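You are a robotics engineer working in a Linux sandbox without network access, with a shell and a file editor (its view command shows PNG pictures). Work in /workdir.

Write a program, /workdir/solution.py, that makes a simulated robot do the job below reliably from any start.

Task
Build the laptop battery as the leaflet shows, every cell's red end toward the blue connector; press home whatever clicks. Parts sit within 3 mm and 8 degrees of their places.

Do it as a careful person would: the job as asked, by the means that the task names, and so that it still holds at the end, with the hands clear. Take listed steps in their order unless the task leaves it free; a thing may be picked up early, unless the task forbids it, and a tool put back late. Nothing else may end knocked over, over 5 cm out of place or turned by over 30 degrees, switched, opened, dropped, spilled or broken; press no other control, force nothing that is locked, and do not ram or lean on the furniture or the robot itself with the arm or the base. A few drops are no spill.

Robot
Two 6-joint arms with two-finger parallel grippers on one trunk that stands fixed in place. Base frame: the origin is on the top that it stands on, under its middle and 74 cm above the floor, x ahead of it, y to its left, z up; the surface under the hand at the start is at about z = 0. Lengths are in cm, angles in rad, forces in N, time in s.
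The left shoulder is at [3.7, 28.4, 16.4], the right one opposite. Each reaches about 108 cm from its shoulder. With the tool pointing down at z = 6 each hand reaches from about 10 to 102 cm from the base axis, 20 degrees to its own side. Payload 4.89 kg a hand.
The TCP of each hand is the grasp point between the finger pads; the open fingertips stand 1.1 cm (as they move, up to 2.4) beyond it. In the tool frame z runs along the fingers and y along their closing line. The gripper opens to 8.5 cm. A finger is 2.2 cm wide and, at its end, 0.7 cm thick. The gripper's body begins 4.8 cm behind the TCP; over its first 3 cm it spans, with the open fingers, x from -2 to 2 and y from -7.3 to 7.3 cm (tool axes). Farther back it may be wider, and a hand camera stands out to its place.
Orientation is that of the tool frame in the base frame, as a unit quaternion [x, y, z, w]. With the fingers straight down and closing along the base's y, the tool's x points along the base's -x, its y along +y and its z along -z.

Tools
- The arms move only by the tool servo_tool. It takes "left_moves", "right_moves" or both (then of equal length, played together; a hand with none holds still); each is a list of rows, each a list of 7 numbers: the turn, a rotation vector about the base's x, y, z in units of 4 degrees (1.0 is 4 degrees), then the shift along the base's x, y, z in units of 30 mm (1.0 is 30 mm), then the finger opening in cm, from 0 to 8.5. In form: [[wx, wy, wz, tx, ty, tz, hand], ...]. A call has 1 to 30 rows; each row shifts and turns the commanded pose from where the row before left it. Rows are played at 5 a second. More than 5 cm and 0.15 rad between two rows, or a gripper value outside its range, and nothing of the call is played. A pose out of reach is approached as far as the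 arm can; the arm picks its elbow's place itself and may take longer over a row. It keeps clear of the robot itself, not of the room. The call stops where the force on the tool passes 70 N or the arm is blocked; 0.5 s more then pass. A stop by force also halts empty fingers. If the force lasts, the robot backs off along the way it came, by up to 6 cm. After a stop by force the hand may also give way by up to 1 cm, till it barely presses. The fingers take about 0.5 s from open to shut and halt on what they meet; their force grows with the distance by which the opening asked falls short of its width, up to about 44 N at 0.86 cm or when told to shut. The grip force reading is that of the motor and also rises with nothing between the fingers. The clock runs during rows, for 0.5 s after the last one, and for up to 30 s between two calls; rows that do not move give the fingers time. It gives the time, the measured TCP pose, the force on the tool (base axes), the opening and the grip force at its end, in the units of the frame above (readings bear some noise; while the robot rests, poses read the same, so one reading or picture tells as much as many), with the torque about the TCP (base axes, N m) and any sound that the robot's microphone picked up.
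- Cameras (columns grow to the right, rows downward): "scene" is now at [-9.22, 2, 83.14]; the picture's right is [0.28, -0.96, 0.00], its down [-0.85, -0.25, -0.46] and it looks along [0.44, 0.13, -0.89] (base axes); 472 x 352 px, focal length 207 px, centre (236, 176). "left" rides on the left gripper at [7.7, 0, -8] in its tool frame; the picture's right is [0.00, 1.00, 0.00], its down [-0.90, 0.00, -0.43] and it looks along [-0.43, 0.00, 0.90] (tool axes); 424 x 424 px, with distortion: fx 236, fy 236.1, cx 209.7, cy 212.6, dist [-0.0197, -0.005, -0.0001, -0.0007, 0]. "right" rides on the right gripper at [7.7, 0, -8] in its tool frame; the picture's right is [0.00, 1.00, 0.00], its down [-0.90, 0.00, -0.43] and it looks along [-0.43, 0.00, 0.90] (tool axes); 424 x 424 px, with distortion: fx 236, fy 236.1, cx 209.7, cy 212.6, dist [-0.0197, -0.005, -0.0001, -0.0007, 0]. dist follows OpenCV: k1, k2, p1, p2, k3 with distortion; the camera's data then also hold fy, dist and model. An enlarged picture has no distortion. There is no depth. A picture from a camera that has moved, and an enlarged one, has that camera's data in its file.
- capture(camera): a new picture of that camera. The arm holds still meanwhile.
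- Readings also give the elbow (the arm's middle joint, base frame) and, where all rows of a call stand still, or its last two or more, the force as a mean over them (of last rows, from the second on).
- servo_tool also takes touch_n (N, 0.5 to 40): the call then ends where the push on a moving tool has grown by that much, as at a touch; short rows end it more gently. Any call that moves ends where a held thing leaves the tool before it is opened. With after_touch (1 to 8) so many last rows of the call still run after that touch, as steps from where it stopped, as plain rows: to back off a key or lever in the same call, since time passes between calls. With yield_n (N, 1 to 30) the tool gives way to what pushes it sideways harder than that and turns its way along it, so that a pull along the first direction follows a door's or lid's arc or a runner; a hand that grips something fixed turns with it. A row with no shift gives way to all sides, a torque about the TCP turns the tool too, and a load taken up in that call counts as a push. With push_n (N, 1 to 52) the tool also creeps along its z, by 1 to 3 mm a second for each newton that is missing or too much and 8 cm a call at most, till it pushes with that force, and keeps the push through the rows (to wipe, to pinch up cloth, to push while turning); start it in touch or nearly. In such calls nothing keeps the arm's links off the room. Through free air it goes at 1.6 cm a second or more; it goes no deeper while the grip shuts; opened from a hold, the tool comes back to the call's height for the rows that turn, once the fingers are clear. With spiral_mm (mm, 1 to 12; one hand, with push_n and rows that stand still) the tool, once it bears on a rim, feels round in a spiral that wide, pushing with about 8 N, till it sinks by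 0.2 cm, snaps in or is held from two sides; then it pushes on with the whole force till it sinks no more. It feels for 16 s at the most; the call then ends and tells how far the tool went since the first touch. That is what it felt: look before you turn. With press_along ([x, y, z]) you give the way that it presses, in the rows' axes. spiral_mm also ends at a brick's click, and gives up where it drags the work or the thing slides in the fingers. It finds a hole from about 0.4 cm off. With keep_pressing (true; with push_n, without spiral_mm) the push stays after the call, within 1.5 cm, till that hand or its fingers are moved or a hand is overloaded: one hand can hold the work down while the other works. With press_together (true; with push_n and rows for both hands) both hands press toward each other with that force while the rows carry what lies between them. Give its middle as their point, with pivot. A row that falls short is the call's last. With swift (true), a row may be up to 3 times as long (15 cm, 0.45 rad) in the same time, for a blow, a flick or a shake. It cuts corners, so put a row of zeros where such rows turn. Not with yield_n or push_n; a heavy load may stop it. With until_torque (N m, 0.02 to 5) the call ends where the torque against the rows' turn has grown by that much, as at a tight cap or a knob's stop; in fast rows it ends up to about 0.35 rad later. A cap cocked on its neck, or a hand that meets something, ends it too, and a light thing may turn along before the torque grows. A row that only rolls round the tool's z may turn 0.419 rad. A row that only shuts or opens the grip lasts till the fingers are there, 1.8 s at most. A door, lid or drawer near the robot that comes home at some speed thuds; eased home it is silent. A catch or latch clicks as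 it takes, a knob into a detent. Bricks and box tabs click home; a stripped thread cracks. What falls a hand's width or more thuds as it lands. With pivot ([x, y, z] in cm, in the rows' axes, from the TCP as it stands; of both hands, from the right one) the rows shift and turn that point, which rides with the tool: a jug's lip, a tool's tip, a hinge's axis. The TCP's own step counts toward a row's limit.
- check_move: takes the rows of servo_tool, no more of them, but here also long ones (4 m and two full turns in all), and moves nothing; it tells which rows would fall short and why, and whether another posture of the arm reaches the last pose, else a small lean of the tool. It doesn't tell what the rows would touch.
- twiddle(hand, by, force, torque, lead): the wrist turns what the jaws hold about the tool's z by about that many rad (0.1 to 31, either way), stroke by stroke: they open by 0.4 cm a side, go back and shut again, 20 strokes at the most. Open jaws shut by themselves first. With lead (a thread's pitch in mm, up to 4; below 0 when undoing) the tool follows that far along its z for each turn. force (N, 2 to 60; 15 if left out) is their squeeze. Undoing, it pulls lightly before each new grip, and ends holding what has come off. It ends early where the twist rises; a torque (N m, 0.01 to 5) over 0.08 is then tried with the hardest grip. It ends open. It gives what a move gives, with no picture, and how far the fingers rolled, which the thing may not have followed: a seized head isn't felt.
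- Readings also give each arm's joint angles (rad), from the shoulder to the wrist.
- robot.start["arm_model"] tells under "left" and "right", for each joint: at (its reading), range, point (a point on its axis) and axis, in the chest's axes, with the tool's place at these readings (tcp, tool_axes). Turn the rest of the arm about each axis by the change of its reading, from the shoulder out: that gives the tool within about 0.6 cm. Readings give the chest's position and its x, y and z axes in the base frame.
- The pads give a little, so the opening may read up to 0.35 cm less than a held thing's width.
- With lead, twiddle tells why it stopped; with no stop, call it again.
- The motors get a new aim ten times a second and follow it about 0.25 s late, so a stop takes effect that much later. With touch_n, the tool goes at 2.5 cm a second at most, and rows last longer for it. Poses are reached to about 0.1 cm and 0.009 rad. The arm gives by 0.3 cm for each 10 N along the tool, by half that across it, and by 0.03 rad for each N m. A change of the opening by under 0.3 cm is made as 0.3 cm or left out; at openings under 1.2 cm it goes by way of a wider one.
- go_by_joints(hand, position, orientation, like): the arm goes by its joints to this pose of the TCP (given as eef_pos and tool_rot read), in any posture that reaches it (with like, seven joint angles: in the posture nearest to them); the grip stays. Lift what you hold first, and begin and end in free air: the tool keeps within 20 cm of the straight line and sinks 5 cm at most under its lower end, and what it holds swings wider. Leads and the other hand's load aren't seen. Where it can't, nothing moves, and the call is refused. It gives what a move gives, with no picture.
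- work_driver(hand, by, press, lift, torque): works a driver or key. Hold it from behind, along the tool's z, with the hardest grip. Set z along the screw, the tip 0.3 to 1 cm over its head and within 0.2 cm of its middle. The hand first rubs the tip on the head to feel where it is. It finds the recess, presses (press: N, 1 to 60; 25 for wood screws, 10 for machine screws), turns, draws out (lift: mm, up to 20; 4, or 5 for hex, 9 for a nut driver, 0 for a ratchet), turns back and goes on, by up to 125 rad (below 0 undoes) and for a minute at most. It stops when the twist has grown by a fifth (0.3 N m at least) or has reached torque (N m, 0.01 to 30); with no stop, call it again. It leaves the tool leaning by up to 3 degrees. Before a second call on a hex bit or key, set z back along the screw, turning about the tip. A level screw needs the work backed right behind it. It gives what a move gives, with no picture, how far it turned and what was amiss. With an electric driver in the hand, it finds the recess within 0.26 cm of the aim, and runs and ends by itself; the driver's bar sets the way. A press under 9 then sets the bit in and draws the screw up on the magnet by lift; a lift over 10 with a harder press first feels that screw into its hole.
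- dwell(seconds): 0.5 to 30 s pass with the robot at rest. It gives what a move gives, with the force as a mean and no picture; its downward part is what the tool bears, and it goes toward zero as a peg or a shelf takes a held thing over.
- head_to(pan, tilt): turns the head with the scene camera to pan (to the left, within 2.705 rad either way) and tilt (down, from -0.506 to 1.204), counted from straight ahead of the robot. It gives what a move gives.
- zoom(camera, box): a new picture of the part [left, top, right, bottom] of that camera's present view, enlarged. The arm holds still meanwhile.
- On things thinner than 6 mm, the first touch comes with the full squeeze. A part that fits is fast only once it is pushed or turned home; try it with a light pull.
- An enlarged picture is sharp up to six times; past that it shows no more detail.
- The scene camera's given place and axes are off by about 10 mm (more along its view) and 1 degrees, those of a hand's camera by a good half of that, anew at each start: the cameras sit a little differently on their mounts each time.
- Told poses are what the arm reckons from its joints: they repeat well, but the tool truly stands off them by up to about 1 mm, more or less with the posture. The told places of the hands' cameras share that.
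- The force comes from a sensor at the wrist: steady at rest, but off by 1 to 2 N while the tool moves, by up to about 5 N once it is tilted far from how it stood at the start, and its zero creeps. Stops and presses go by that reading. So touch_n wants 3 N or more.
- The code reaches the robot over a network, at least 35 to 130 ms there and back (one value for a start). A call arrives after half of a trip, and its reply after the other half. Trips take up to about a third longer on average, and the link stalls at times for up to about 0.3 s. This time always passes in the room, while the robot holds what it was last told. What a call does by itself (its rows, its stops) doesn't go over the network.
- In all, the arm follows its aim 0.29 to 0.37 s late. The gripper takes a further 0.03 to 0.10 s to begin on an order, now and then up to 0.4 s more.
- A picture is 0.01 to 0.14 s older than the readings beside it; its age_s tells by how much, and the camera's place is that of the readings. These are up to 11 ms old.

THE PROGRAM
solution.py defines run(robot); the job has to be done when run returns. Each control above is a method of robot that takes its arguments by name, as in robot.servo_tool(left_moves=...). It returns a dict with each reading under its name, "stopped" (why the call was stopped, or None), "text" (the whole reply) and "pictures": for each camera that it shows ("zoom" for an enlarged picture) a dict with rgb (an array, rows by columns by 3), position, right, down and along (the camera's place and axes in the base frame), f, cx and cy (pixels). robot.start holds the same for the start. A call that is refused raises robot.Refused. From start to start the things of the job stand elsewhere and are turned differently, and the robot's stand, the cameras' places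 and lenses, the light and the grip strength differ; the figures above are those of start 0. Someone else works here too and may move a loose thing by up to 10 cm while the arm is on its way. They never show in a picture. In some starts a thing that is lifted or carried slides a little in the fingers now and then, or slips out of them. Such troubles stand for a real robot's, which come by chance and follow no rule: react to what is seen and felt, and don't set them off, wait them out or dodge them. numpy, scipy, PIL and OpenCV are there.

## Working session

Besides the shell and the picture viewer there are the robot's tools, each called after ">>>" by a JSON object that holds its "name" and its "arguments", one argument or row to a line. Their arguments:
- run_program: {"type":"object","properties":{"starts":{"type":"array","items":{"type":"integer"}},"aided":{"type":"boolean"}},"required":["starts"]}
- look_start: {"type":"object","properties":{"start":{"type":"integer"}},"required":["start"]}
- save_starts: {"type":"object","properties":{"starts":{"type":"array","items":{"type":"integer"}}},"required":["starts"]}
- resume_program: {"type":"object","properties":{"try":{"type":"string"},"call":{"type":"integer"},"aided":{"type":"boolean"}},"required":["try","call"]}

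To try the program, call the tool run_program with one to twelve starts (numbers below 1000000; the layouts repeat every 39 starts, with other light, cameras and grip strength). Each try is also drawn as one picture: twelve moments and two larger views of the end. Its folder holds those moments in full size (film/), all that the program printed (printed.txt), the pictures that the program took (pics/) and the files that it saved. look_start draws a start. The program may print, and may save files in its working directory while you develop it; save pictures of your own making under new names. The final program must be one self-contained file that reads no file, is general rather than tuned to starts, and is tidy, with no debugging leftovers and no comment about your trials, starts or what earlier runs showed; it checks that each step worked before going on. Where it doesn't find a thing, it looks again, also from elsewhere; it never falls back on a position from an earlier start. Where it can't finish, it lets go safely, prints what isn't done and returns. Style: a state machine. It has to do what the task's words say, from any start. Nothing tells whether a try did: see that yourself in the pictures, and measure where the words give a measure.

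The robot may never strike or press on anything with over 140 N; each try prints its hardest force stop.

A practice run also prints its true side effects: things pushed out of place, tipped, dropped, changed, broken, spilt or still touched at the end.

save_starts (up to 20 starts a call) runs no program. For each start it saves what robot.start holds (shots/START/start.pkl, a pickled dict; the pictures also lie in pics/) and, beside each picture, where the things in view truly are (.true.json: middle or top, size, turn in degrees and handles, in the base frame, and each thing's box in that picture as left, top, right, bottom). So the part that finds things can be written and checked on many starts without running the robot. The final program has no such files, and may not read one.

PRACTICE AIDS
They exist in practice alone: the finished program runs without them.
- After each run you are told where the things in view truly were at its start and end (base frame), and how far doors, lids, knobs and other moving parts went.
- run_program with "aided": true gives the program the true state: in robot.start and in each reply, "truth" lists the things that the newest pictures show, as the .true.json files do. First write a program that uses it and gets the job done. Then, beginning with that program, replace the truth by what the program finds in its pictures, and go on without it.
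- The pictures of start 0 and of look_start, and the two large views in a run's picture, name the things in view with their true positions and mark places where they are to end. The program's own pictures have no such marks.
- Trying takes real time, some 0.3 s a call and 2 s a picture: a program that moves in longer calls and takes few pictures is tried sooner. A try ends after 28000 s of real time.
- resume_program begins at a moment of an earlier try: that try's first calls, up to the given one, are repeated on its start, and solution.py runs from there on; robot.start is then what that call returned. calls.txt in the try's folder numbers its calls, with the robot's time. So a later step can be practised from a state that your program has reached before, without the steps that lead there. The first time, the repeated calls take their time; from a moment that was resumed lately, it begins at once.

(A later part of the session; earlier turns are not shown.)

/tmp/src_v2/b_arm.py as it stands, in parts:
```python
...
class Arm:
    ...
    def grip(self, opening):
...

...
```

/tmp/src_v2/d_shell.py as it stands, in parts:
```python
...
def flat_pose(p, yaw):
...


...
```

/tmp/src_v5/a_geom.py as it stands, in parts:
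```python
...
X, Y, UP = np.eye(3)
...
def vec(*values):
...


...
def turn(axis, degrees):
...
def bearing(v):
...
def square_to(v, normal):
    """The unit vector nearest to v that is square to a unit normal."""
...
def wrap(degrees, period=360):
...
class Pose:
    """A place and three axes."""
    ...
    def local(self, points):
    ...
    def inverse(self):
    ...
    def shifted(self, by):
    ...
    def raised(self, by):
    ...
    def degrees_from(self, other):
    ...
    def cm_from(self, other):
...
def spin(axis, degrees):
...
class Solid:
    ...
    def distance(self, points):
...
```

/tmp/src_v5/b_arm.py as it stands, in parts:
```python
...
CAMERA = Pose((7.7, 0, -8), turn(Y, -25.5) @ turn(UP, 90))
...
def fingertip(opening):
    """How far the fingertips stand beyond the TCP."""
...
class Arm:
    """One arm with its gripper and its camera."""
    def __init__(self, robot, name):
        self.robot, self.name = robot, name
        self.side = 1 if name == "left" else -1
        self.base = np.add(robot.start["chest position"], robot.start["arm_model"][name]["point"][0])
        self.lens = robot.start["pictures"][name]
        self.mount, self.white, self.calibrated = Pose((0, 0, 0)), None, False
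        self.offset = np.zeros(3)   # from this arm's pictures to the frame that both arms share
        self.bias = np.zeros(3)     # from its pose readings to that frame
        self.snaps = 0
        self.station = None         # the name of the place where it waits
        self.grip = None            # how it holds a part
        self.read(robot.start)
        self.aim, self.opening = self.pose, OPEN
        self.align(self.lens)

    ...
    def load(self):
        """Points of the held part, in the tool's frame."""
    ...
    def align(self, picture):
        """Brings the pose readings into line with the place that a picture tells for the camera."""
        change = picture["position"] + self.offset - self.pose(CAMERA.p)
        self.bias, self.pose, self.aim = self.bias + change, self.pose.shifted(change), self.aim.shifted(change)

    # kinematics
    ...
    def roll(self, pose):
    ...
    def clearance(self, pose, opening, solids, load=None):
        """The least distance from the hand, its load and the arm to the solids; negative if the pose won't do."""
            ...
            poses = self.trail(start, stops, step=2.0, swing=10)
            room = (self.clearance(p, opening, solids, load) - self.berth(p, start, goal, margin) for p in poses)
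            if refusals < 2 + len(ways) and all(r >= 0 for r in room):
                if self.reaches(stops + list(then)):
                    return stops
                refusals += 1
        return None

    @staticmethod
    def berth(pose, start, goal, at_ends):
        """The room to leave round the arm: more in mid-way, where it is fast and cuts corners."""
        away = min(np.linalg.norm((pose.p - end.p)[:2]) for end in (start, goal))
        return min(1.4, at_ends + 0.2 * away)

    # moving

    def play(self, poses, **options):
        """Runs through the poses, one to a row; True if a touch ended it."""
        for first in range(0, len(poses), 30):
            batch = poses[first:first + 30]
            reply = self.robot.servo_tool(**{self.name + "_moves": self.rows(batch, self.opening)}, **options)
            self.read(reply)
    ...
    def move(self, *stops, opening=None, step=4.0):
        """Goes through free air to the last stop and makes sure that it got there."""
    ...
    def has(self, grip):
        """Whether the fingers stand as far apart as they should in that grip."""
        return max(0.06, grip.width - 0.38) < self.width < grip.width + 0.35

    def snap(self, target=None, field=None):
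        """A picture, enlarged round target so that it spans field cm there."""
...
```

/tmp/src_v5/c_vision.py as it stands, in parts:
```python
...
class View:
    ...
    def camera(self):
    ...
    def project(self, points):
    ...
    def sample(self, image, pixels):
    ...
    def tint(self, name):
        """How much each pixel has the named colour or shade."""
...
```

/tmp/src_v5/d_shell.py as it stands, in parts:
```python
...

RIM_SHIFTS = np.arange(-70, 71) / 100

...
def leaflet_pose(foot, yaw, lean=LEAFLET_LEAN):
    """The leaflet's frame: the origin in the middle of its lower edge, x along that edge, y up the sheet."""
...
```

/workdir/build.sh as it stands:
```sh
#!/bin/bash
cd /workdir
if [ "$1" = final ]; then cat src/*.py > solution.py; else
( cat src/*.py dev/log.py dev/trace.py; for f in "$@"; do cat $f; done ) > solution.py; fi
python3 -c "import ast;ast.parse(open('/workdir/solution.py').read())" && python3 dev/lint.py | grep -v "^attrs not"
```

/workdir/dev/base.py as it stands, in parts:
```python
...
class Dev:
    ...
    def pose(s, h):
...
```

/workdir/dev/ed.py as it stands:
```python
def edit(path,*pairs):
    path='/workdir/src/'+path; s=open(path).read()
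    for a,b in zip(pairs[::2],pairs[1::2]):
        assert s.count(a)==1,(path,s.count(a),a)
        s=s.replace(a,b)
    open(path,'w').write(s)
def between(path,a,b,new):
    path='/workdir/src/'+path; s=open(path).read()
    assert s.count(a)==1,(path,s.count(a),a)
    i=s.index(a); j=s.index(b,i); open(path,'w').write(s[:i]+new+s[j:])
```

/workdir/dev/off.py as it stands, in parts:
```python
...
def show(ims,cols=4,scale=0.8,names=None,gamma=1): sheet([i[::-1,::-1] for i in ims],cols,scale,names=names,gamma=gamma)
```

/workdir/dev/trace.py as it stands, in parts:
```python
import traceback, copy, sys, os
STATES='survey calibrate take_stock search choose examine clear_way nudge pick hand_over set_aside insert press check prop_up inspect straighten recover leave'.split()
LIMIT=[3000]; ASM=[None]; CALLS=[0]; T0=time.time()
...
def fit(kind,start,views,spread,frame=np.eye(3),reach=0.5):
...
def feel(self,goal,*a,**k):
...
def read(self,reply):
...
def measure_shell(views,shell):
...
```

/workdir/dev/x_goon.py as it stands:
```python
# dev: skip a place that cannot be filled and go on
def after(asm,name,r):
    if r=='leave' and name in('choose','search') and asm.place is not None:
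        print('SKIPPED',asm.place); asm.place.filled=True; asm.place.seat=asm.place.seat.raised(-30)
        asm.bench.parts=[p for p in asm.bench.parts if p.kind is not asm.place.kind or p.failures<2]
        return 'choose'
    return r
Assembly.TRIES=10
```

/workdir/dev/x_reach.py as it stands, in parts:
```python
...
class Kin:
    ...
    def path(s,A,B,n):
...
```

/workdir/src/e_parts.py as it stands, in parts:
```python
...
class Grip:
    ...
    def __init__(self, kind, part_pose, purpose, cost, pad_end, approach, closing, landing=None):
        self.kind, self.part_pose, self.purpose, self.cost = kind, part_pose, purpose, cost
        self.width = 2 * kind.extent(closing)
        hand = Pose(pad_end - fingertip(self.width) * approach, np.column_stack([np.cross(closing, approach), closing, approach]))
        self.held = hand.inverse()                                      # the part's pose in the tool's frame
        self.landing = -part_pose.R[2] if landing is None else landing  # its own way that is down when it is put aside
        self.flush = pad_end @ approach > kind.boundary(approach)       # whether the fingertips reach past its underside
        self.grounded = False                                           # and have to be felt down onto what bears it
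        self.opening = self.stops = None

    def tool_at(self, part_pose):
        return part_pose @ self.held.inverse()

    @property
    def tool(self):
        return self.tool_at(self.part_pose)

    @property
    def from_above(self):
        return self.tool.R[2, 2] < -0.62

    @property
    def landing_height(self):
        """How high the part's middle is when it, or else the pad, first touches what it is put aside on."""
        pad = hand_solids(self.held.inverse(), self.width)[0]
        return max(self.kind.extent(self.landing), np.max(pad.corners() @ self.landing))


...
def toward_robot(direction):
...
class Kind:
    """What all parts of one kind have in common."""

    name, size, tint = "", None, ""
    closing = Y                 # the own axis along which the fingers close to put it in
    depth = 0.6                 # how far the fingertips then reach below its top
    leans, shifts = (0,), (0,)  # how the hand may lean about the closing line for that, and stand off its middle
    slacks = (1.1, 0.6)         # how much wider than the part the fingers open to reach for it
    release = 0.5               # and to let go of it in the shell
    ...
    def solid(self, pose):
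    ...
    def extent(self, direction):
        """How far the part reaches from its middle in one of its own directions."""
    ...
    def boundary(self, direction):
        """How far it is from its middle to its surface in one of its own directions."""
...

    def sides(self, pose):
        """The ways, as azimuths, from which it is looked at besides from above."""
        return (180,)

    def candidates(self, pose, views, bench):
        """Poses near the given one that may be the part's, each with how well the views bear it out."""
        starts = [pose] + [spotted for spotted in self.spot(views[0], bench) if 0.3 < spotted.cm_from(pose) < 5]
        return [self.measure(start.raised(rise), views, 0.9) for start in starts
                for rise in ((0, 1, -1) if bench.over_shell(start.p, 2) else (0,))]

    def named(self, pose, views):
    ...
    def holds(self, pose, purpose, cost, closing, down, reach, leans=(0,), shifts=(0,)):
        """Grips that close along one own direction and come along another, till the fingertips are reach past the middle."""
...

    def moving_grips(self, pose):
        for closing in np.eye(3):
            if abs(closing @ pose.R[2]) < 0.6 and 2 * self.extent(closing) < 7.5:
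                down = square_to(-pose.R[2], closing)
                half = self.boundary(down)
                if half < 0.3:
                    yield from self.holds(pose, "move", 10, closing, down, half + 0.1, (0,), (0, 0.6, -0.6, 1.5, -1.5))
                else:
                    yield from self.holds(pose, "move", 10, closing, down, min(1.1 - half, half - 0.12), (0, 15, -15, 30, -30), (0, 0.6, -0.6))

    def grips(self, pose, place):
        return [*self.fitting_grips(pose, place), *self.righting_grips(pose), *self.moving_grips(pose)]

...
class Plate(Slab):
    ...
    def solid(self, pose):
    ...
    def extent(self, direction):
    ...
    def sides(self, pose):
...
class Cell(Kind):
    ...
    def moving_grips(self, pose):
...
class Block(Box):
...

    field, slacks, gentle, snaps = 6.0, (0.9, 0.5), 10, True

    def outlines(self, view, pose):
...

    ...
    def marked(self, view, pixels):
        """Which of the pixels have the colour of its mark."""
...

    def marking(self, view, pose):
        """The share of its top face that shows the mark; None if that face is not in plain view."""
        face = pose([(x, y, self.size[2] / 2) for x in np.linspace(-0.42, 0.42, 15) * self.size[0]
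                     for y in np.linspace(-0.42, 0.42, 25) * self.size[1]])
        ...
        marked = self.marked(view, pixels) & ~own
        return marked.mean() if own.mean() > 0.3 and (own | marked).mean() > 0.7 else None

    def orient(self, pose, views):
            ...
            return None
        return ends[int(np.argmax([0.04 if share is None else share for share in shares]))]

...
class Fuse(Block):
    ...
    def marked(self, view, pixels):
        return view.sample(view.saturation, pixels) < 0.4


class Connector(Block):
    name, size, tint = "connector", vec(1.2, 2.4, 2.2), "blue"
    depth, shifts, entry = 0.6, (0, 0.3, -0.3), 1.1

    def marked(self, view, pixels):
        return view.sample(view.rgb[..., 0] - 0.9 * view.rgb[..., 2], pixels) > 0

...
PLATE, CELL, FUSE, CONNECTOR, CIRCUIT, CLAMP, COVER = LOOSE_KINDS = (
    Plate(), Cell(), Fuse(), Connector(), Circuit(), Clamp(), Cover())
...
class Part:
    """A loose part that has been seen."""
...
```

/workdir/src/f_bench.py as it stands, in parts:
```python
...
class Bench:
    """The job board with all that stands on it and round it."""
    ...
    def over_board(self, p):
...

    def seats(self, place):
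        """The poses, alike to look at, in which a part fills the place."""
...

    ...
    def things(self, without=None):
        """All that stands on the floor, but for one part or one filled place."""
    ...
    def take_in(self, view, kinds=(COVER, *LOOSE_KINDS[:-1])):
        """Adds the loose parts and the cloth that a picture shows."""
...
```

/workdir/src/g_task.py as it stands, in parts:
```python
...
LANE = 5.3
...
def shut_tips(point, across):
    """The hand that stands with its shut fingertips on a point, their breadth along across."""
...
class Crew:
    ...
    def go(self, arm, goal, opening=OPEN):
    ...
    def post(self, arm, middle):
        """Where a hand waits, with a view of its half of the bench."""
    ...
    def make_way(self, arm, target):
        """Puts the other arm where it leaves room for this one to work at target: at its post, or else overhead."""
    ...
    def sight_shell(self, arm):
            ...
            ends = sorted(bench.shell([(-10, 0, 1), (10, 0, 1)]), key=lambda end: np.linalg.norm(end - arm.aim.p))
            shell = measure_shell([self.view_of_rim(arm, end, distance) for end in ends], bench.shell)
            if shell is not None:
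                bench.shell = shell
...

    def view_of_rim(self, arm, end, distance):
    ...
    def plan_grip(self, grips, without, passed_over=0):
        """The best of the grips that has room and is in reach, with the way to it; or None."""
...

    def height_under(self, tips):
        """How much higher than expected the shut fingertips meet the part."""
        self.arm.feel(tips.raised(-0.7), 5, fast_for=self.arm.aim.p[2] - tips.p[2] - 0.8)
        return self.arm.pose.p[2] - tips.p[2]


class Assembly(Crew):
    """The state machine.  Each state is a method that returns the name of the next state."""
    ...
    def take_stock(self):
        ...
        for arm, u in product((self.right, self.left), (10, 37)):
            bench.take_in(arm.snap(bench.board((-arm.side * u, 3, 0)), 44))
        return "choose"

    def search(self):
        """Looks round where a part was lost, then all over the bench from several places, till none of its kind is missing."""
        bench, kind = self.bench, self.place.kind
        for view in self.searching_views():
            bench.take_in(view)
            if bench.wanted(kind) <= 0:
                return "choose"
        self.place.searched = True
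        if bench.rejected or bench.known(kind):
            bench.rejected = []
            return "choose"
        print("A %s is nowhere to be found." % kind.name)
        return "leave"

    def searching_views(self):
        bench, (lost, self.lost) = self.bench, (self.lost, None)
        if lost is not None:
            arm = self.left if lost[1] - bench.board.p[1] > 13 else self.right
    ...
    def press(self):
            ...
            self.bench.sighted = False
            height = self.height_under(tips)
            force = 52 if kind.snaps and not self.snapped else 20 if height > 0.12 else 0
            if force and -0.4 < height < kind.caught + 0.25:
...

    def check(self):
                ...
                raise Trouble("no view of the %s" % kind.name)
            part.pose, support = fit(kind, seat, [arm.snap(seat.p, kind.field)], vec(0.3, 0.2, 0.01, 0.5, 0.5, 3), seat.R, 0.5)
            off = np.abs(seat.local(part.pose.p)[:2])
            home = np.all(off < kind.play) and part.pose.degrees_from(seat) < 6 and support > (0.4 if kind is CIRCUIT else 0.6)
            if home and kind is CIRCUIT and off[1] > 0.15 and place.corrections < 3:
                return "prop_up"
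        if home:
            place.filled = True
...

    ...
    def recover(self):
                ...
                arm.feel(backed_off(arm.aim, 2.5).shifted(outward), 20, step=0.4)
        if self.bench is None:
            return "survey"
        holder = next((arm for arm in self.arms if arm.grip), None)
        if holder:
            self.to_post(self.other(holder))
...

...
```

View /tmp/m.png

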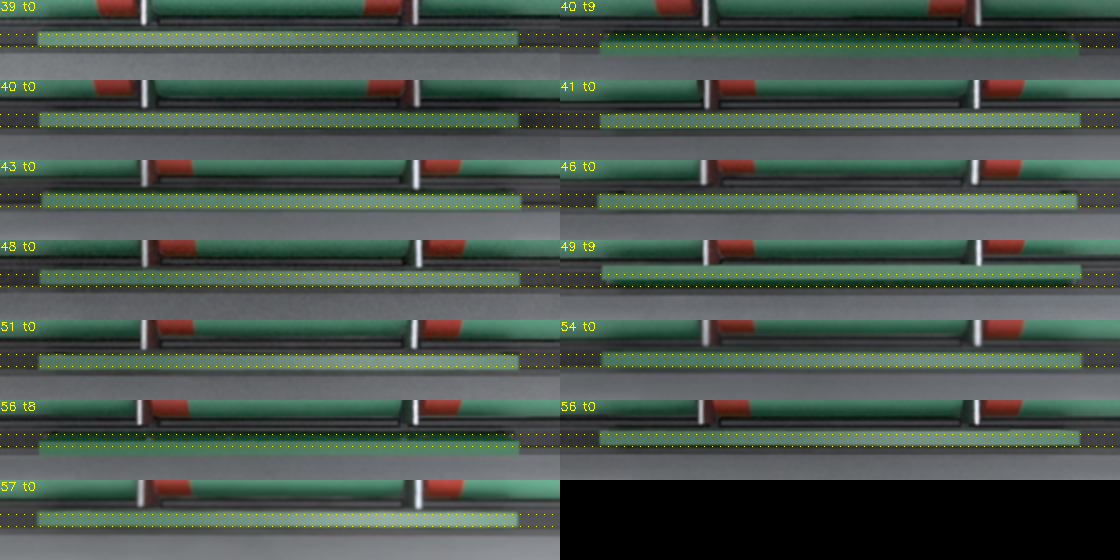

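```bash
cd /workdir && python3 - <<'E'
import pickle
D=pickle.load(open('/workdir/runs/029_start42/log.pkl','rb'))
last=None
for i,l in enumerate(D['log']):
    t=[(t['centre'],t['yaw']) for t in l['truth'] if 'job board' in t['name'] and t['centre'][2]>0]
    if t and t!=last: print(i,l['tag'],t); last=t
E
sed -n 110,200p runs/029_start42/trace.txt | cut -c1-200 | grep -v take_in
```

```text
3 calibrate [([35.3, 10.5, 1.0], -90.0)]
64 examine [([35.4, 10.5, 1.0], -90.0)]
68 search [([36.6, 10.5, 1.0], -88.0)]
254 examine [([37.1, 10.5, 1.0], -88.0)]
   feel (20,) free left [-0.03 -0.13  0.1 ] F [-0.4  0.1 -0.5] w 0.6 
[examine] t=336 call=250 contact plate [-11.18  -0.25]
   recognise act plate v[64, 65, 66] #191 sup 0.69 [ 28.54 -10.7    1.94] y90.0 t0.0 R2[-0.  0.  1.] T[28.5, -10.8, 1.9] y-90 t0
   plan right fit cost 1.0 open 5.60 roll 48 z[-0.   -0.21 -0.98] 2.3s
[pick] t=362 call=267 
   #192 act plate v[67] sup 0.77 [ 28.58 -10.68   1.94] y89.7 t0.0 d[ 0.05  0.03 -0.  ] w[ 0.  -0.  -0.3] T[28.5, -10.8, 1.9] y-90 t0
   !! stopped in row 2 (right hand): the held thing left the tool; the commanded pose is now the measured one t=375.3 [ 28.5  -10.2    4.94]
   take w 0.00 (4.60) F [-0.8  0.7  0.8]
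pick: the part slipped out of the fingers
[recover] t=375 call=272 
   feel (20,) free left [-0.04 -0.01  0.02] F [-0.4 -0.2 -0.6] w 0.6 
The contact plate at (-11.2, -0.2) cm from the shell's middle could not be put in.
SKIPPED contact plate at (-11.2, -0.2) cm from the shell's middle
[search] t=379 call=274 contact plate [-4.32 -0.25]
   NEW v68 contact plate [30.01 -7.12  1.86] T[30.0, -7.2, 1.9] y-89 t0
   NEW v68 contact plate [ 30.45 -10.98   1.86] T[30.5, -11.0, 2.0] y-88 t3
   NEW v70 cell clamp [38.06 -7.4   2.06] T[38.1, -7.4, 2.0] y-80 t0
   NEW v73 protection board [28.21 10.81  2.01] T[28.2, 10.3, 2.0] y-88 t10
   NEW v74 connector [47.97 -7.23  1.66] T[48.0, -7.3, 1.6] y42 t90
   NEW v74 cell clamp [ 37.95 -12.56   2.06] T[38.0, -12.6, 2.0] y-98 t0
   NEW v74 cell clamp [ 38.15 -17.76   2.06] T[38.2, -17.8, 2.0] y-85 t0
   NEW v82 thermal fuse [ 48.64 -22.81   1.41] T[48.7, -23.1, 1.4] y152 t90
   NEW v91 cell clamp [50.52 30.34  1.06] 
   NEW v94 contact plate [ 30.35 -18.53   1.86] T[30.3, -18.6, 1.9] y-88 t0
[examine] t=408 call=323 contact plate [-4.32 -0.25]
   recognise act plate v[95, 96, 97] #229 sup 0.72 [30.03 -7.1   1.92] y91.3 t0.0 R2[0. 0. 1.] T[30.0, -7.2, 1.9] y-89 t0
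   plan right fit cost 0.0 open 5.60 roll 54 z[-0.  0. -1.] 1.8s
[pick] t=418 call=333 
   #230 act plate v[98] sup 0.91 [30.12 -7.06  1.92] y90.8 t0.0 d[ 0.09  0.05 -0.  ] w[-0.   0.  -0.6] T[30.0, -7.2, 1.9] y-89 t0
   take w 4.55 (4.60) F [ 0.3 -0.1 -0.1]
[insert] t=434 call=340 
   #231 act plate v[99] sup 0.71 [34.61 14.78  4.45] y89.9 t0.3 d[ 0.03 -0.    0.02] w[-0.   0.3  0.1] T[34.6, 14.7, 4.5] y-90 t0
   #232 act plate v[99] sup 0.70 [34.61 14.81  4.41] y89.9 t0.5 d[ 0.   -0.    0.06] w[-0.1  0.5  0.1] T[34.6, 14.7, 4.5] y-90 t0
   HOLD act plate truth-expected (tool axes) [ 0.12  0.01 -0.03] tilt 0; taken [0.01 0.   0.  ]
   feel (4,) touch left [0.01 0.04 1.  ] F [ 0.4  0.  -0.1] w 4.55  in shell [-0.04  0.01  0.74]
   feel (4,) touch left [-0.01 -0.02  0.98] F [ 0.  -0.1 -0.1] w 4.55  in shell [ 0.02 -0.1   0.72]
   feel (4,) touch left [0.08 0.01 1.  ] F [ 0.2 -0.4  0.3] w 4.55  in shell [-0.01  0.17  0.74]
   feel (4,) touch left [-0.03  0.01  0.99] F [ 0.4 -0.2 -0.3] w 4.55  in shell [-0.1  -0.03  0.73]
   feel (4,) touch left [0.02 0.05 1.  ] F [0.1 0.2 0. ] w 4.55  in shell [0.04 0.02 0.74]
   feel (4,) touch left [0.04 0.   0.98] F [-0.2 -0.1  0. ] w 4.55  in shell [-0.09 -0.05  0.72]
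   feel (4,) touch left [-0.03 -0.04  1.  ] F [ 0.7 -0.4  0.1] w 4.55  in shell [-0.05  0.06  0.74]
   feel (4,) touch left [-0.03  0.04  1.  ] F [-0.1 -0.2  0. ] w 4.55  in shell [ 0.05 -0.12  0.74]
   feel (4,) touch left [-0.01  0.03  1.01] F [ 0.3  0.  -0.1] w 4.55  in shell [0.06 0.08 0.75]
   feel (4,) touch left [ 0.01 -0.01  1.  ] F [-0.4  0.2 -0.4] w 4.55  in shell [0.02 0.03 0.74]
   feel (4,) touch left [ 0.02 -0.02  1.  ] F [ 0.3 -0.1  0.3] w 4.55  in shell [0.02 0.02 0.74]
   feel (4,) touch left [-0.02 -0.03  0.98] F [ 0.5 -0.2 -0.1] w 4.55  in shell [ 0.03 -0.2   0.72]
   feel (4,) touch left [0.01 0.   0.99] F [ 0.3 -0.1  0. ] w 4.55  in shell [-0.    0.19  0.73]
   feel (4,) touch left [0.02 0.   0.98] F [0.2 0.  0.3] w 4.55  in shell [-0.   -0.07  0.72]
   feel (4,) touch left [-0.01  0.02  1.  ] F [ 0.2 -0.4  0. ] w 4.55  in shell [-0.01 -0.08  0.74]
   feel (4,) touch left [0.02 0.02 0.98] F [ 0.1  0.1 -0.5] w 4.55  in shell [-0.02  0.1   0.72]
   feel (4,) touch left [0.02 0.02 0.98] F [ 0.3 -0.2 -0.3] w 4.55  in shell [-0.03  0.11  0.72]
   feel (4,) touch left [ 0.04 -0.01  0.96] F [-0.1 -0.5 -0.2] w 4.55  in shell [-0.08  0.05  0.7 ]
   feel (4,) touch left [0.04 0.   0.98] F [ 0.3 -0.3 -0.3] w 4.55  in shell [-0.08  0.03  0.72]
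   feel (4,) touch left [0.06 0.03 0.99] F [ 0.  -0.2 -0.1] w 4.55  in shell [0.05 0.07 0.73]
   feel (4,) touch left [ 0.   -0.01  1.09] F [ 0.6  0.  -0.4] w 4.55  in shell [ 0.1  -0.01  0.83]
   feel (4,) touch left [-0.05 -0.01  0.99] F [ 0.6  0.1 -0.2] w 4.55  in shell [-0.16 -0.04  0.73]
   feel (4,) touch left [0.02 0.   1.08] F [ 0.1  0.2 -0.7] w 4.55  in shell [0.16 0.02 0.82]
   shell v100 None [36.0, 10.5, 2.2]
   shell v102 [35.24 10.51  1.06] y-88.16 d[0.03 0.46] [36.0, 10.5, 2.2]
   #235 act plate v[104] sup 0.68 [34.83 14.7   4.62] y91.6 t0.6 d[ 0.02 -0.    0.01] w[-0.   0.3  0.1] T[34.8, 14.7, 4.7] y-88 t0
   #236 act plate v[104] sup 0.67 [34.83 14.72  4.59] y91.6 t0.8 d[ 0.   -0.    0.04] w[-0.   0.5  0.1] T[34.8, 14.7, 4.7] y-88 t0
   HOLD act plate truth-expected (tool axes) [ 0.05  0.02 -0.06] tilt 0; taken [ 0.03 -0.01  0.  ]
```

```bash
cd /workdir && python3 - <<'E'
import pickle,glob,os,numpy as np
for d in sorted(glob.glob('runs/0*')):
    if not os.path.exists(d+'/log.pkl'): continue
    try: D=pickle.load(open(d+'/log.pkl','rb'))
    except Exception: continue
    T=[(t['centre'],t['yaw']) for l in D['log'] for t in l.get('truth',[]) if 'job board' in t['name'] and t['centre'][2]>0]
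    if T:
        dd=np.linalg.norm(np.array(T[-1][0])-T[0][0])
        if dd>0.05 or T[-1][1]!=T[0][1]: print(d,T[0],T[-1])
    del D
E
```

```text
Traceback (most recent call last):
  File "<stdin>", line 6, in <module>
TypeError: list indices must be integers or slices, not str
```

```bash
cd /workdir && python3 - <<'E'
import pickle,glob,os,numpy as np
n=0
for d in sorted(glob.glob('runs/0*')):
    if not os.path.exists(d+'/log.pkl'): continue
    try:
        D=pickle.load(open(d+'/log.pkl','rb'))
        T=[(t['centre'],t['yaw']) for l in D['log'] for t in l.get('truth',[]) if 'job board' in t['name'] and t['centre'][2]>0]
    except Exception: continue
    if T:
        n+=1; dd=np.linalg.norm(np.array(T[-1][0])-T[0][0])
        if dd>0.05 or T[-1][1]!=T[0][1]: print(d,T[0],T[-1])
    del D
print(n)
E
```

```text
runs/018_start5 ([35.3, 10.5, 1.0], -90.0) ([35.4, 10.6, 1.0], -90.0)
runs/019_start12 ([35.3, 10.5, 1.0], -90.0) ([36.6, 11.3, 1.0], -89.0)
runs/019_start5 ([35.3, 10.5, 1.0], -90.0) ([35.3, 10.6, 1.0], -90.0)
runs/024_start9 ([30.3, 5.5, 1.0], -90.0) ([30.4, 5.6, 1.0], -90.0)
runs/029_start42 ([35.3, 10.5, 1.0], -90.0) ([37.1, 10.5, 1.0], -88.0)
57
```

```bash
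cd /workdir && python3 dev/v.py 0.75 4 029_start42:26,27,100,101,102,103 029_start56:171,172 >/dev/null; cat src/a_geom.py | sed -n 1,137p
```

```text
"""Builds the laptop battery of the leaflet.  Lengths are in cm, forces in N, angles in degrees unless said."""
from functools import lru_cache
from itertools import chain, combinations, islice, product

import cv2
import numpy as np
from scipy.ndimage import gaussian_filter1d, map_coordinates
from scipy.optimize import least_squares
from scipy.spatial import ConvexHull
from scipy.spatial.transform import Rotation

# ---------------------------------------------------------------- geometry

X, Y, UP = np.eye(3)
DOWN = np.diag([-1.0, 1.0, -1.0])


def vec(*values):
    return np.array(values, float)


def unit(v):
    return v / np.linalg.norm(v)


def turn(axis, degrees):
    return Rotation.from_rotvec(unit(np.asarray(axis, float)) * np.radians(degrees)).as_matrix()


def rotvec(matrix):
    return Rotation.from_matrix(matrix).as_rotvec()


def angle_between(a, b):
    return np.degrees(np.arccos(np.clip(unit(a) @ unit(b), -1, 1)))


def bearing(v):
    return np.degrees(np.arctan2(v[1], v[0]))


def square_to(v, normal):
    """The unit vector nearest to v that is square to a unit normal."""
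    return unit(v - (v @ normal) * normal)


def wrap(degrees, period=360):
    return (degrees + period / 2) % period - period / 2


def axes(x, z):
    """Right-handed axes with z as given and x as near to the given one as can be."""
    z = unit(np.asarray(z, float))
    y = unit(np.cross(z, x))
    return np.column_stack([np.cross(y, z), y, z])


class Pose:
    """A place and three axes."""

    def __init__(self, p, R=np.eye(3)):
        self.p, self.R = np.array(p, float), np.array(R, float)

    def __call__(self, points):
        return np.asarray(points, float) @ self.R.T + self.p

    def __matmul__(self, other):
        return Pose(self(other.p), self.R @ other.R)

    def local(self, points):
        return (np.asarray(points, float) - self.p) @ self.R

    def inverse(self):
        return Pose(-self.p @ self.R, self.R.T)

    def shifted(self, by):
        return Pose(self.p + by, self.R)

    def raised(self, by):
        return self.shifted(UP * by)

    def turned(self, rotation, about):
        return Pose(about + rotation @ (self.p - about), rotation @ self.R)

    def degrees_from(self, other):
        return np.degrees(np.linalg.norm(rotvec(self.R @ other.R.T)))

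    def cm_from(self, other):
        return np.linalg.norm(self.p - other.p)


def flat_pose(p, yaw):
    return Pose(p, turn(UP, yaw))


def spin(axis, degrees):
    return Pose((0, 0, 0), turn(axis, degrees))


class Solid:
    """A box, or a cylinder along its own x, that the arms keep clear of."""

    def __init__(self, pose, size, cylinder=False):
        self.pose, self.half, self.cylinder = pose, np.asarray(size, float) / 2, cylinder

    def distance(self, points):
        q = np.abs(self.pose.local(np.atleast_2d(points)))
        if self.cylinder:
            q = np.column_stack([q[:, 0], np.hypot(q[:, 1], q[:, 2])]) - self.half[:2]
        else:
            q = q - self.half
        return np.linalg.norm(np.maximum(q, 0), axis=1) + np.minimum(q.max(axis=1), 0)

    def corners(self, margin=0.0):
        return self.pose(corners(2 * (self.half + margin)))


def corners(size, middle=(0, 0, 0)):
    return np.array(list(product((-0.5, 0.5), repeat=3))) * size + middle


def bevelled(size, bevel):
    return np.vstack([corners(size - 2 * bevel * (1 - axis)) for axis in np.eye(3)])


def ring(middle, radius, a, b, count=24):
    t = np.linspace(0, 2 * np.pi, count, endpoint=False)[:, None]
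    return np.asarray(middle) + radius * (np.cos(t) * a + np.sin(t) * b)


def skin(ranges, step):
    """Points all over the faces of the box that spans these ranges."""
    ticks = [np.linspace(lo, hi, int(np.ceil(abs(hi - lo) / step)) + 1) for lo, hi in ranges]
    grid = np.stack(np.meshgrid(*ticks, indexing="ij"), axis=-1)
    outside = np.ones(grid.shape[:3], bool)
    outside[1:-1, 1:-1, 1:-1] = False
    return grid[outside]
```

View /tmp/m.png

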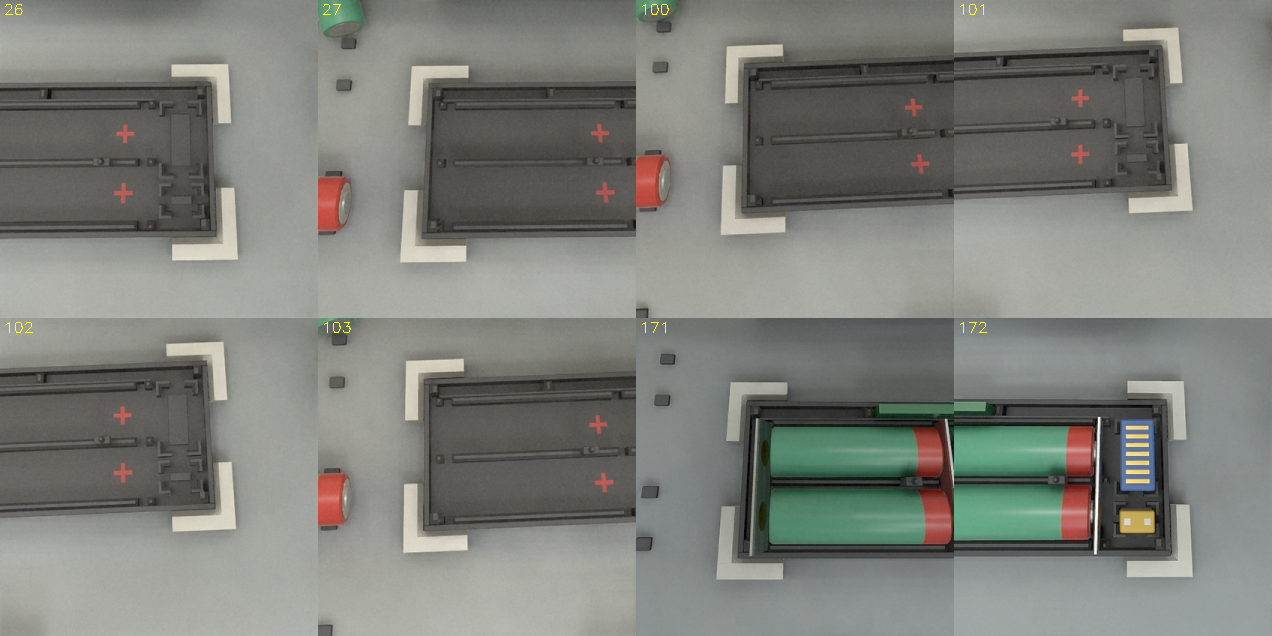

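```bash
cd /workdir && cp -r src /tmp/src_v6 && cat > /tmp/e.py <<'E'
exec(open('/workdir/dev/ed.py').read())
edit('d_shell.py','''RIM_SHIFTS = np''','''def find_board(views, board):
    """The job board's pose from the white brackets round the shell, in a view from above each end; None if they don't show."""
    shifts, middles = np.array([(u, v, 0) for u, v in product(np.arange(-25, 26) / 10, repeat=2)]), []
    for end, view in zip((-1, 1), sorted(views, key=lambda view: board.local(view.camera.p)[0])):
        contrasts = []
        for side, (tip, outward) in product((-1, 1), (((10.9, 3.35, 0.5), Y), ((12.65, 1.6, 0.5), X))):
            bar = np.linspace(tip, (12.65, 3.35, 0.5), 8)
            inner, outer = (view.project(board((bar + out * outward) * (end, side, 1) + shifts[:, None])) for out in (0, 0.45))
            contrasts.append(np.mean(np.log((view.sample(view.grey, inner) + 0.02) / (view.sample(view.grey, outer) + 0.02)), axis=1))
        merits = np.min(contrasts, axis=0)
        if merits.max() < 0.12:
            return None
        middles.append(12 * end * X + shifts[merits > 0.85 * merits.max()].mean(axis=0))
    return board @ flat_pose(np.mean(middles, axis=0), bearing(middles[1] - middles[0]))


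RIM_SHIFTS = np''')
edit('f_bench.py','''    def seats(self, place):''','''    def follow(self, board):
        """Takes all that is on the job board along with it, if a jolt has moved it."""
        if board is not None and (board.cm_from(self.board) > 0.4 or board.degrees_from(self.board) > 1):
            jolt = board @ self.board.inverse()
            for part in self.parts:
                part.pose = jolt @ part.pose if self.over_board(part.pose.p) else part.pose
            self.board = self.shell = board

    def seats(self, place):''')
edit('g_task.py','''            shell = measure_shell([self.view_of_rim(arm, end, distance) for end in ends], bench.shell)
''','''            views = [self.view_of_rim(arm, end, distance) for end in ends]
            bench.follow(find_board(views, bench.board))
            shell = measure_shell(views, bench.shell)
''',
'''        if self.bench is None:
            return "survey"
        holder''','''        if self.bench is None:
            return "survey"
        self.bench.sighted = False
        holder''',
'''            bench.take_in(arm.snap(bench.board((-arm.side * u, 3, 0)), 44))
        return "choose"
''','''            bench.take_in(arm.snap(bench.board((-arm.side * u, 3, 0)), 44))
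        return "sound"

    def sound(self):
        """Touches the board beside the shell with each hand, to learn how high its fingertips really stand."""
        bench = self.bench
        for arm in self.arms:
            self.make_way(arm, bench.shell.p)
            for u, v in ((9, -LANE), (-9, -LANE), (0, -LANE), (0, LANE)):
                tips = shut_tips(bench.board((u, v, 0)), bench.board.R[:, 0])
                tips = min((tips, tips @ spin(UP, 180)), key=lambda pose: abs(arm.roll(pose)))
                if arm.clearance(tips, 0, self.things(arm)) > 0.5:
                    self.go(arm, tips.raised(3), 0)
                    height = self.height_under(arm, tips)
                    arm.move(tips.raised(3), step=1.0)
                    if abs(height) < 0.45:
                        arm.trim(-height * UP)
                        break
        return "choose"
''',
'''    def height_under(self, tips):
        """How much higher than expected the shut fingertips meet the part."""
        self.arm.feel(tips.raised(-0.7), 5, fast_for=self.arm.aim.p[2] - tips.p[2] - 0.8)
        return self.arm.pose.p[2] - tips.p[2]
''','''    @staticmethod
    def height_under(arm, tips):
        """How much higher than expected the shut fingertips meet what is under them."""
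        arm.feel(tips.raised(-0.7), 5, fast_for=arm.aim.p[2] - tips.p[2] - 0.8)
        return arm.pose.p[2] - tips.p[2]
''',
'''            height = self.height_under(tips)
            force =''','''            height = self.height_under(arm, tips)
            force =''',
'''                height = self.height_under(tips)
            self.heights''','''                height = self.height_under(arm, tips)
            self.heights''',
'''        self.height_under(tips)
        pressing''','''        self.height_under(arm, tips)
        pressing''',
'''            part.pose, support = fit(kind, seat, [arm.snap(seat.p, kind.field)], vec(0.3, 0.2, 0.01, 0.5, 0.5, 3), seat.R, 0.5)
''','''            view = arm.snap(seat.p, kind.field)
            part.pose, support = fit(kind, seat, [view], vec(0.3, 0.2, 0.01, 0.5, 0.5, 3), seat.R, 0.5)
''',
'''            if home and kind is CIRCUIT and off[1] > 0.15 and place.corrections < 3:
                return "prop_up"
''','''            if home and kind is CIRCUIT and place.corrections < 3:
                part.pose = seat.shifted(kind.overhang(view, seat) * seat.R[:, 1])
                if part.pose.cm_from(seat) > 0.125:
                    return "prop_up"
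''')
edit('b_arm.py','''        self.bias = np.zeros(3)     # from its pose readings to that frame
''','''        self.bias = np.zeros(3)     # from its pose readings to that frame
        self.felt = np.zeros(3)     # the share of that which only a touch has shown
''',
'''        change = picture["position"] + self.offset - self.pose(CAMERA.p)
        self.bias, self.pose, self.aim = self.bias + change, self.pose.shifted(change), self.aim.shifted(change)
''','''        self.correct(picture["position"] + self.offset + self.felt - self.pose(CAMERA.p))

    def trim(self, change):
        """Corrects the pose readings for good, by what a touch has shown."""
        self.felt = self.felt + change
        self.correct(change)

    def correct(self, change):
        self.bias, self.pose, self.aim = self.bias + change, self.pose.shifted(change), self.aim.shifted(change)
''',
'''        return max(0.06, grip.width - 0.38) < self.width''','''        return max(0.06, grip.narrowest - 0.38) < self.width''')
edit('e_parts.py','''        self.width = 2 * kind.extent(closing)
''','''        self.width = 2 * kind.extent(closing)
        self.narrowest = self.width if max(abs(closing)) > 0.99 else min(kind.size)     # a part taken askew may turn square
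''',
'''    @property
    def landing_height(self):''','''    @property
    def bite(self):
        """How much of a pad, in square cm, lies against the part."""
        pad = [(x, 0, fingertip(self.width) - z) for x, z in product(np.arange(-1.05, 1.1, 0.1), np.arange(0.05, 2, 0.1))]
        return 0.01 * np.sum(self.kind.solid(self.held).distance(pad) < 0)

    @property
    def landing_height(self):''',
'''    def moving_grips(self, pose):
        for closing in np.eye(3):
            if abs(closing @ pose.R[2]) < 0.6 and 2 * self.extent(closing) < 7.5:
                down = square_to(-pose.R[2], closing)
                half = self.boundary(down)
                if half < 0.3:
                    yield from self.holds(pose, "move", 10, closing, down, half + 0.1, (0,), (0, 0.6, -0.6, 1.5, -1.5))
                else:
                    yield from self.holds(pose, "move", 10, closing, down, min(1.1 - half, half - 0.12), (0, 15, -15, 30, -30), (0, 0.6, -0.6))
''','''    def moving_grips(self, pose):
        for axis, skew in product(np.eye(3), self.skews):
            if abs(axis @ pose.R[2]) < 0.6 and 2 * self.extent(axis) < 7.5:
                down = square_to(-pose.R[2], axis)
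                closing, half, cost = turn(down, skew) @ axis, self.boundary(down), 10 + abs(skew) / 8
                if half < 0.3:
                    yield from self.holds(pose, "move", cost, closing, down, half + 0.1, (0,), (0, 0.6, -0.6, 1.5, -1.5))
                    continue
                for depth, shallow in ((min(1.1, 2 * half - 0.12), 0), (0.5, 2))[:1 + (half > 0.5)]:
                    grips = self.holds(pose, "move", cost + shallow, closing, down, depth - half, (0, 15, -15, 30, -30), (0, 0.6, -0.6))
                    yield from (grip for grip in grips if grip.bite > 0.3)
''',
'''    slacks = (1.1, 0.6)         # how much wider''','''    skews = (0,)                # how far off square the fingers may close on it, only to move it
    slacks = (1.1, 0.6)         # how much wider''',
'''    field, slacks, gentle, snaps = 6.0, (0.9, 0.5), 10, True
''','''    field, skews, slacks, gentle, snaps = 6.0, (0, 20, -20, 40, -40), (0.9, 0.5), 10, True
''',
'''    def marking(self, view, pose):
        """The share of its top face that shows the mark; None if that face is not in plain view."""
        face''','''    def plainness(self, view, pose, marked):
        """How plainly its top face shows the mark, given which points of that face have the mark's colour."""
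        return marked.mean()

    def marking(self, view, pose):
        """How plainly its top face shows the mark; None if that face is not in plain view."""
        face''',
'''        return marked.mean() if own.mean()''','''        return self.plainness(view, pose, marked) if own.mean()''',
'''[0.04 if share is None''','''[0.1 if share is None''',
'''        return view.sample(view.saturation, pixels) < 0.4
''','''        return view.sample(view.saturation, pixels) < 0.4

    def plainness(self, view, pose, marked):
        """By how much both pads are paler than the strip between them."""
        patch = np.array([(x, y, self.size[2] / 2) for x, y in product((-0.06, 0, 0.06), repeat=2)])
        spots = np.array([[patch + (x + pad, y, 0) for pad in (0, -0.32, 0.32)] for x, y in product((-0.09, 0, 0.09), repeat=2)])
        between, *pads = view.sample(view.saturation, view.project(pose(spots))).mean(axis=2).T
        return np.max(between - np.maximum(*pads))
''',
'''    def sides(self, pose):
        return (toward_robot(np.cross(pose.R[:, 0], UP)),)
''','''    def sides(self, pose):
        return (toward_robot(np.cross(pose.R[:, 0], UP)),)

    def overhang(self, view, seat):
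        """How far across from its seat its top edge, the lightest green there, shows in a view from above."""
        across = np.arange(-55, 56) / 100
        pixels = view.project(seat([[(x, y, self.size[2] / 2) for x in np.linspace(-5.5, 5.5, 45)] for y in across]))
        lightness = view.sample(view.tint("green") * view.value, pixels).mean(axis=1)
        return across[15:-15][np.argmax(np.convolve(lightness, np.ones(31), "valid"))]
''')
E
python3 /tmp/e.py && sed -i "s/take_stock search/take_stock sound search/" dev/trace.py && cat >> dev/trace.py <<'E'
_trim=Arm.trim
def trim(self,c): print('   trim',self.name,c); _trim(self,c)
Arm.trim=trim
_follow=Bench.follow
def follow(self,b):
    old=self.board; _follow(self,b)
    if b is None: print('   board not seen')
    elif self.board is not old: print('board moved',old.p,b.p,bearing(b.R[:,0]))
Bench.follow=follow
E
./build.sh dev/x_goon.py; cat > /tmp/c.py <<'E'
exec(open('/workdir/dev/off.py').read())
import glob,os,time
for d in sorted(glob.glob('/workdir/runs/029_*'))+sorted(glob.glob('/workdir/runs/027_start[48]*')):
    run=os.path.basename(d); D,arms,V=load(run); R=[]; board=None; none=0; tt=0
    for k,f in enumerate(D['fits']):
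        if f['state']=='check' and f['kind']=='protection board':
            v=V[f['views'][0]]; seat=Pose(*f['start']); T=[t for t in v.truth if 'protection' in t['name']]
            print('      overhang %.2f'%CIRCUIT.overhang(v,seat),T and T[0]['tilt'])
        if f['kind']=='lower shell':
            if board is None: board=Pose(*f['start'])
            t=time.time(); b=find_board([V[i] for i in f['views']],board); tt+=time.time()-t
            if b is None: none+=1
            else: R.append([*board.local(b.p)[:2],wrap(bearing(b.R[:,0])-bearing(board.R[:,0]))])
    R=np.array(R); print(run,len(R),'none',none,'mean',R.mean(0),'maxabs',np.abs(R).max(0),'%.2fs'%(tt/(len(R)+none)))
    del D,V
E
python3 /tmp/c.py
```

```text
unused globals []
attrs never used []
lines 2478 longest 145
      overhang -0.05 0
029_start39 21 none 0 mean [-0.    0.05  0.06] maxabs [0.06 0.1  0.25] 0.04s
      overhang 0.23 9
      overhang 0.00 0
029_start40 19 none 0 mean [ 0.01  0.01 -0.02] maxabs [0.05 0.05 0.12] 0.04s
      overhang -0.02 0
029_start41 19 none 0 mean [0.01 0.03 0.01] maxabs [0.06 0.08 0.17] 0.04s
029_start42 17 none 0 mean [0.   1.25 1.66] maxabs [0.05 1.8  1.88] 0.04s
      overhang -0.03 0
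029_start43 17 none 0 mean [0.   0.02 0.02] maxabs [0.05 0.05 0.12] 0.03s
      overhang -0.04 0
029_start46 17 none 0 mean [-0.    0.01 -0.04] maxabs [0.03 0.05 0.24] 0.03s
      overhang 0.06 0
029_start48 17 none 0 mean [ 0.02  0.03 -0.13] maxabs [0.05 0.06 0.36] 0.04s
      overhang 0.19 9
029_start49 17 none 0 mean [0.01 0.01 0.1 ] maxabs [0.05 0.03 0.24] 0.04s
      overhang -0.06 0
029_start51 17 none 0 mean [-0.02  0.02  0.13] maxabs [0.05 0.05 0.24] 0.04s
      overhang 0.00 0
029_start54 18 none 0 mean [ 0.01  0.01 -0.01] maxabs [0.05 0.03 0.12] 0.04s
      overhang -0.20 8
      overhang 0.06 0
029_start56 20 none 0 mean [0.01 0.03 0.01] maxabs [0.05 0.07 0.24] 0.05s
      overhang 0.02 0
029_start57 21 none 0 mean [ 0.01  0.01 -0.01] maxabs [0.05 0.05 0.12] 0.04s
      overhang -0.34 139
027_start40 17 none 0 mean [-0.01  0.01  0.06] maxabs [0.05 0.03 0.24] 0.04s
      overhang -0.04 0
027_start45 17 none 0 mean [-0.01  0.03 -0.04] maxabs [0.05 0.1  0.21] 0.05s
      overhang -0.07 0
027_start49 16 none 0 mean [-0.01  0.03  0.2 ] maxabs [0.05 0.08 0.43] 0.04s
      overhang -0.01 0
027_start80 19 none 0 mean [ 0.01  0.01 -0.02] maxabs [0.04 0.04 0.14] 0.05s
      overhang 0.01 180
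027_start83 18 none 0 mean [0.01 0.06 0.23] maxabs [0.12 0.12 0.42] 0.05s
027_start89 24 none 0 mean [-0.01  0.04  0.17] maxabs [0.06 0.09 0.36] 0.05s
```

```bash
cd /workdir && python3 - <<'E'
exec(open('/workdir/dev/ed.py').read())
edit('e_parts.py','''        self.narrowest = self.width if max(abs(closing)) > 0.99 else min(kind.size)     # a part taken askew may turn square
''','''        askew = purpose == "move" and max(abs(closing)) < 0.99
        self.narrowest = min(kind.size) if askew else self.width        # a part that is taken askew may turn square
''')
E
ls dev shots | head -60; cat > dev/fake.py <<'E'
"""offline planning with a robot that reaches everything"""
exec(open('/workdir/dev/off.py').read())
import time
class FakeRobot:
    class Refused(Exception): pass
    start=pickle.load(open(sorted(glob.glob('/workdir/shots/*/start.pkl'))[0],'rb'))
    def check_move(s,**k): return {'text':'every row is in reach'}
def crew(shell,leaflet=None):
    a=Assembly(FakeRobot()); a.bench=Bench(flat_pose((*shell,1.0),-90))
    if leaflet: a.bench.leaflet=leaflet_pose(vec(leaflet[0],leaflet[1],0),leaflet[2]); a.bench.leaflet_width=43
    for arm in a.arms: arm.aim=arm.pose=a.post(arm,shell[1]); arm.station='post'
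    return a
def plan(a,kind,pose,arm='right',index=None):
    a.arm=getattr(a,arm); a.part=Part(kind,pose); a.bench.parts=[p for p in a.bench.parts if p.kind is not kind]+[a.part]
    a.place=next(p for p in a.bench.places if p.kind is kind and not p.filled)
    t=time.time(); g=a.plan_grip(kind.grips(pose,a.place),a.part)
    return g,time.time()-t
def tell(g): return g and '%s cost %.1f w %.2f open %.2f bite %.2f z%s y%s'%(g.purpose,g.cost,g.width,g.opening,g.bite,g.tool.R[:,2],g.tool.R[:,1])
E
cat > /tmp/c.py <<'E'
exec(open('/workdir/dev/fake.py').read())
a=crew((29.8,10.5),(47.7,1.07,-90))
lying=lambda x,y,z,yaw:Pose((x,y,z),turn(UP,yaw)@turn(X,90))
for x in (44.7,45.3,46,46.6):
  for yaw in (41,20,65,0):
    g,t=plan(a,FUSE,lying(x,-17.5,0.35,yaw)); print(x,yaw,tell(g),'%.1fs'%t)
a=crew((34.8,10.5),(52.7,7.6,-88))
g,t=plan(a,FUSE,lying(47.35,-24.5,0.35,-124.7)); print('57',tell(g),t)
for p in a.bench.places[:10]: p.filled=True
g,t=plan(a,FUSE,a.bench.seats(a.bench.places[10])[0]@spin(X,180)); print('in shell',tell(g),t)
a.bench.places[10].filled=True
g,t=plan(a,CONNECTOR,a.bench.seats(a.bench.places[11])[0]@spin(X,180)); print('in shell',tell(g),t)
E
python3 /tmp/c.py
```

```text
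dev:
base.py
base2.py
calib0.py
calib1.py
dims.py
e1.py
e10.py
e11.py
e2.py
e3.py
e4.py
e5.py
e6.py
e7.py
e8.py
e9.py
ed.py
lint.py
log.py
meas.py
off.py
recal.py
sheet.py
trace.py
v.py
x_diag.py
x_drag.py
x_drop.py
x_flat.py
x_goon.py
x_pcb.py
x_reach.py
x_settle.py
x_survey.py

shots:
0
1
10
11
12
13
14
15
16
17
18
19
2
3
4
5
6
7
8
9
44.7 41 move cost 15.6 w 1.84 open 2.74 bite 0.78 z[ 0. -0. -1.] y[-0.02  1.   -0.  ] 0.8s
44.7 20 move cost 13.1 w 1.73 open 2.63 bite 0.66 z[ 0. -0. -1.] y[ 0.  1. -0.] 0.8s
44.7 65 move cost 13.1 w 1.61 open 2.51 bite 0.72 z[ 0.  0. -1.] y[0.09 1.   0.  ] 0.8s
44.7 0 move cost 10.6 w 1.40 open 2.30 bite 0.66 z[ 0. -0. -1.] y[ 0.  1. -0.] 0.8s
45.3 41 move cost 13.1 w 1.73 open 2.63 bite 0.66 z[ 0. -0. -1.] y[-0.36  0.93 -0.  ] 0.9s
45.3 20 move cost 10.6 w 1.40 open 2.30 bite 0.66 z[ 0. -0. -1.] y[-0.34  0.94 -0.  ] 0.9s
45.3 65 move cost 10.6 w 1.20 open 2.10 bite 0.72 z[ 0.  0. -1.] y[0.42 0.91 0.  ] 0.8s
45.3 0 move cost 10.0 w 1.40 open 2.30 bite 0.72 z[ 0. -0. -1.] y[ 0.  1. -0.] 0.9s
46 41 move cost 12.5 w 1.73 open 2.23 bite 0.72 z[ 0. -0. -1.] y[-0.36  0.93 -0.  ] 1.1s
46 20 move cost 10.0 w 1.40 open 2.30 bite 0.72 z[ 0. -0. -1.] y[-0.34  0.94 -0.  ] 1.2s
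46 65 move cost 10.0 w 1.20 open 1.70 bite 0.84 z[ 0.  0. -1.] y[0.42 0.91 0.  ] 1.2s
46 0 move cost 10.0 w 1.40 open 2.30 bite 0.72 z[ 0. -0. -1.] y[ 0.  1. -0.] 1.3s
46.6 41 move cost 15.6 w 1.84 open 2.74 bite 0.78 z[ 0. -0. -1.] y[-0.02  1.   -0.  ] 2.4s
46.6 20 move cost 10.6 w 1.40 open 1.90 bite 0.66 z[ 0. -0. -1.] y[-0.34  0.94 -0.  ] 2.4s
46.6 65 move cost 13.1 w 1.61 open 2.51 bite 0.72 z[ 0.  0. -1.] y[0.09 1.   0.  ] 2.2s
46.6 0 move cost 10.6 w 1.40 open 2.30 bite 0.66 z[ 0. -0. -1.] y[ 0.  1. -0.] 2.4s
57 move cost 13.1 w 1.73 open 2.23 bite 0.66 z[-0.  0. -1.] y[-0.97  0.25  0.  ] 0.8311862945556641
in shell move cost 12.0 w 0.70 open 1.60 bite 0.60 z[-0. -0. -1.] y[-1. -0.  0.] 10.042299270629883
in shell move cost 12.0 w 1.20 open 2.10 bite 1.10 z[ 0.  0. -1.] y[-0.  1.  0.] 5.084423780441284
```

```bash
cd /workdir && ./build.sh dev/x_goon.py && rm -rf runs/00* runs/01[0-7]_*
```

```text
unused globals []
attrs never used []
lines 2479 longest 145
```

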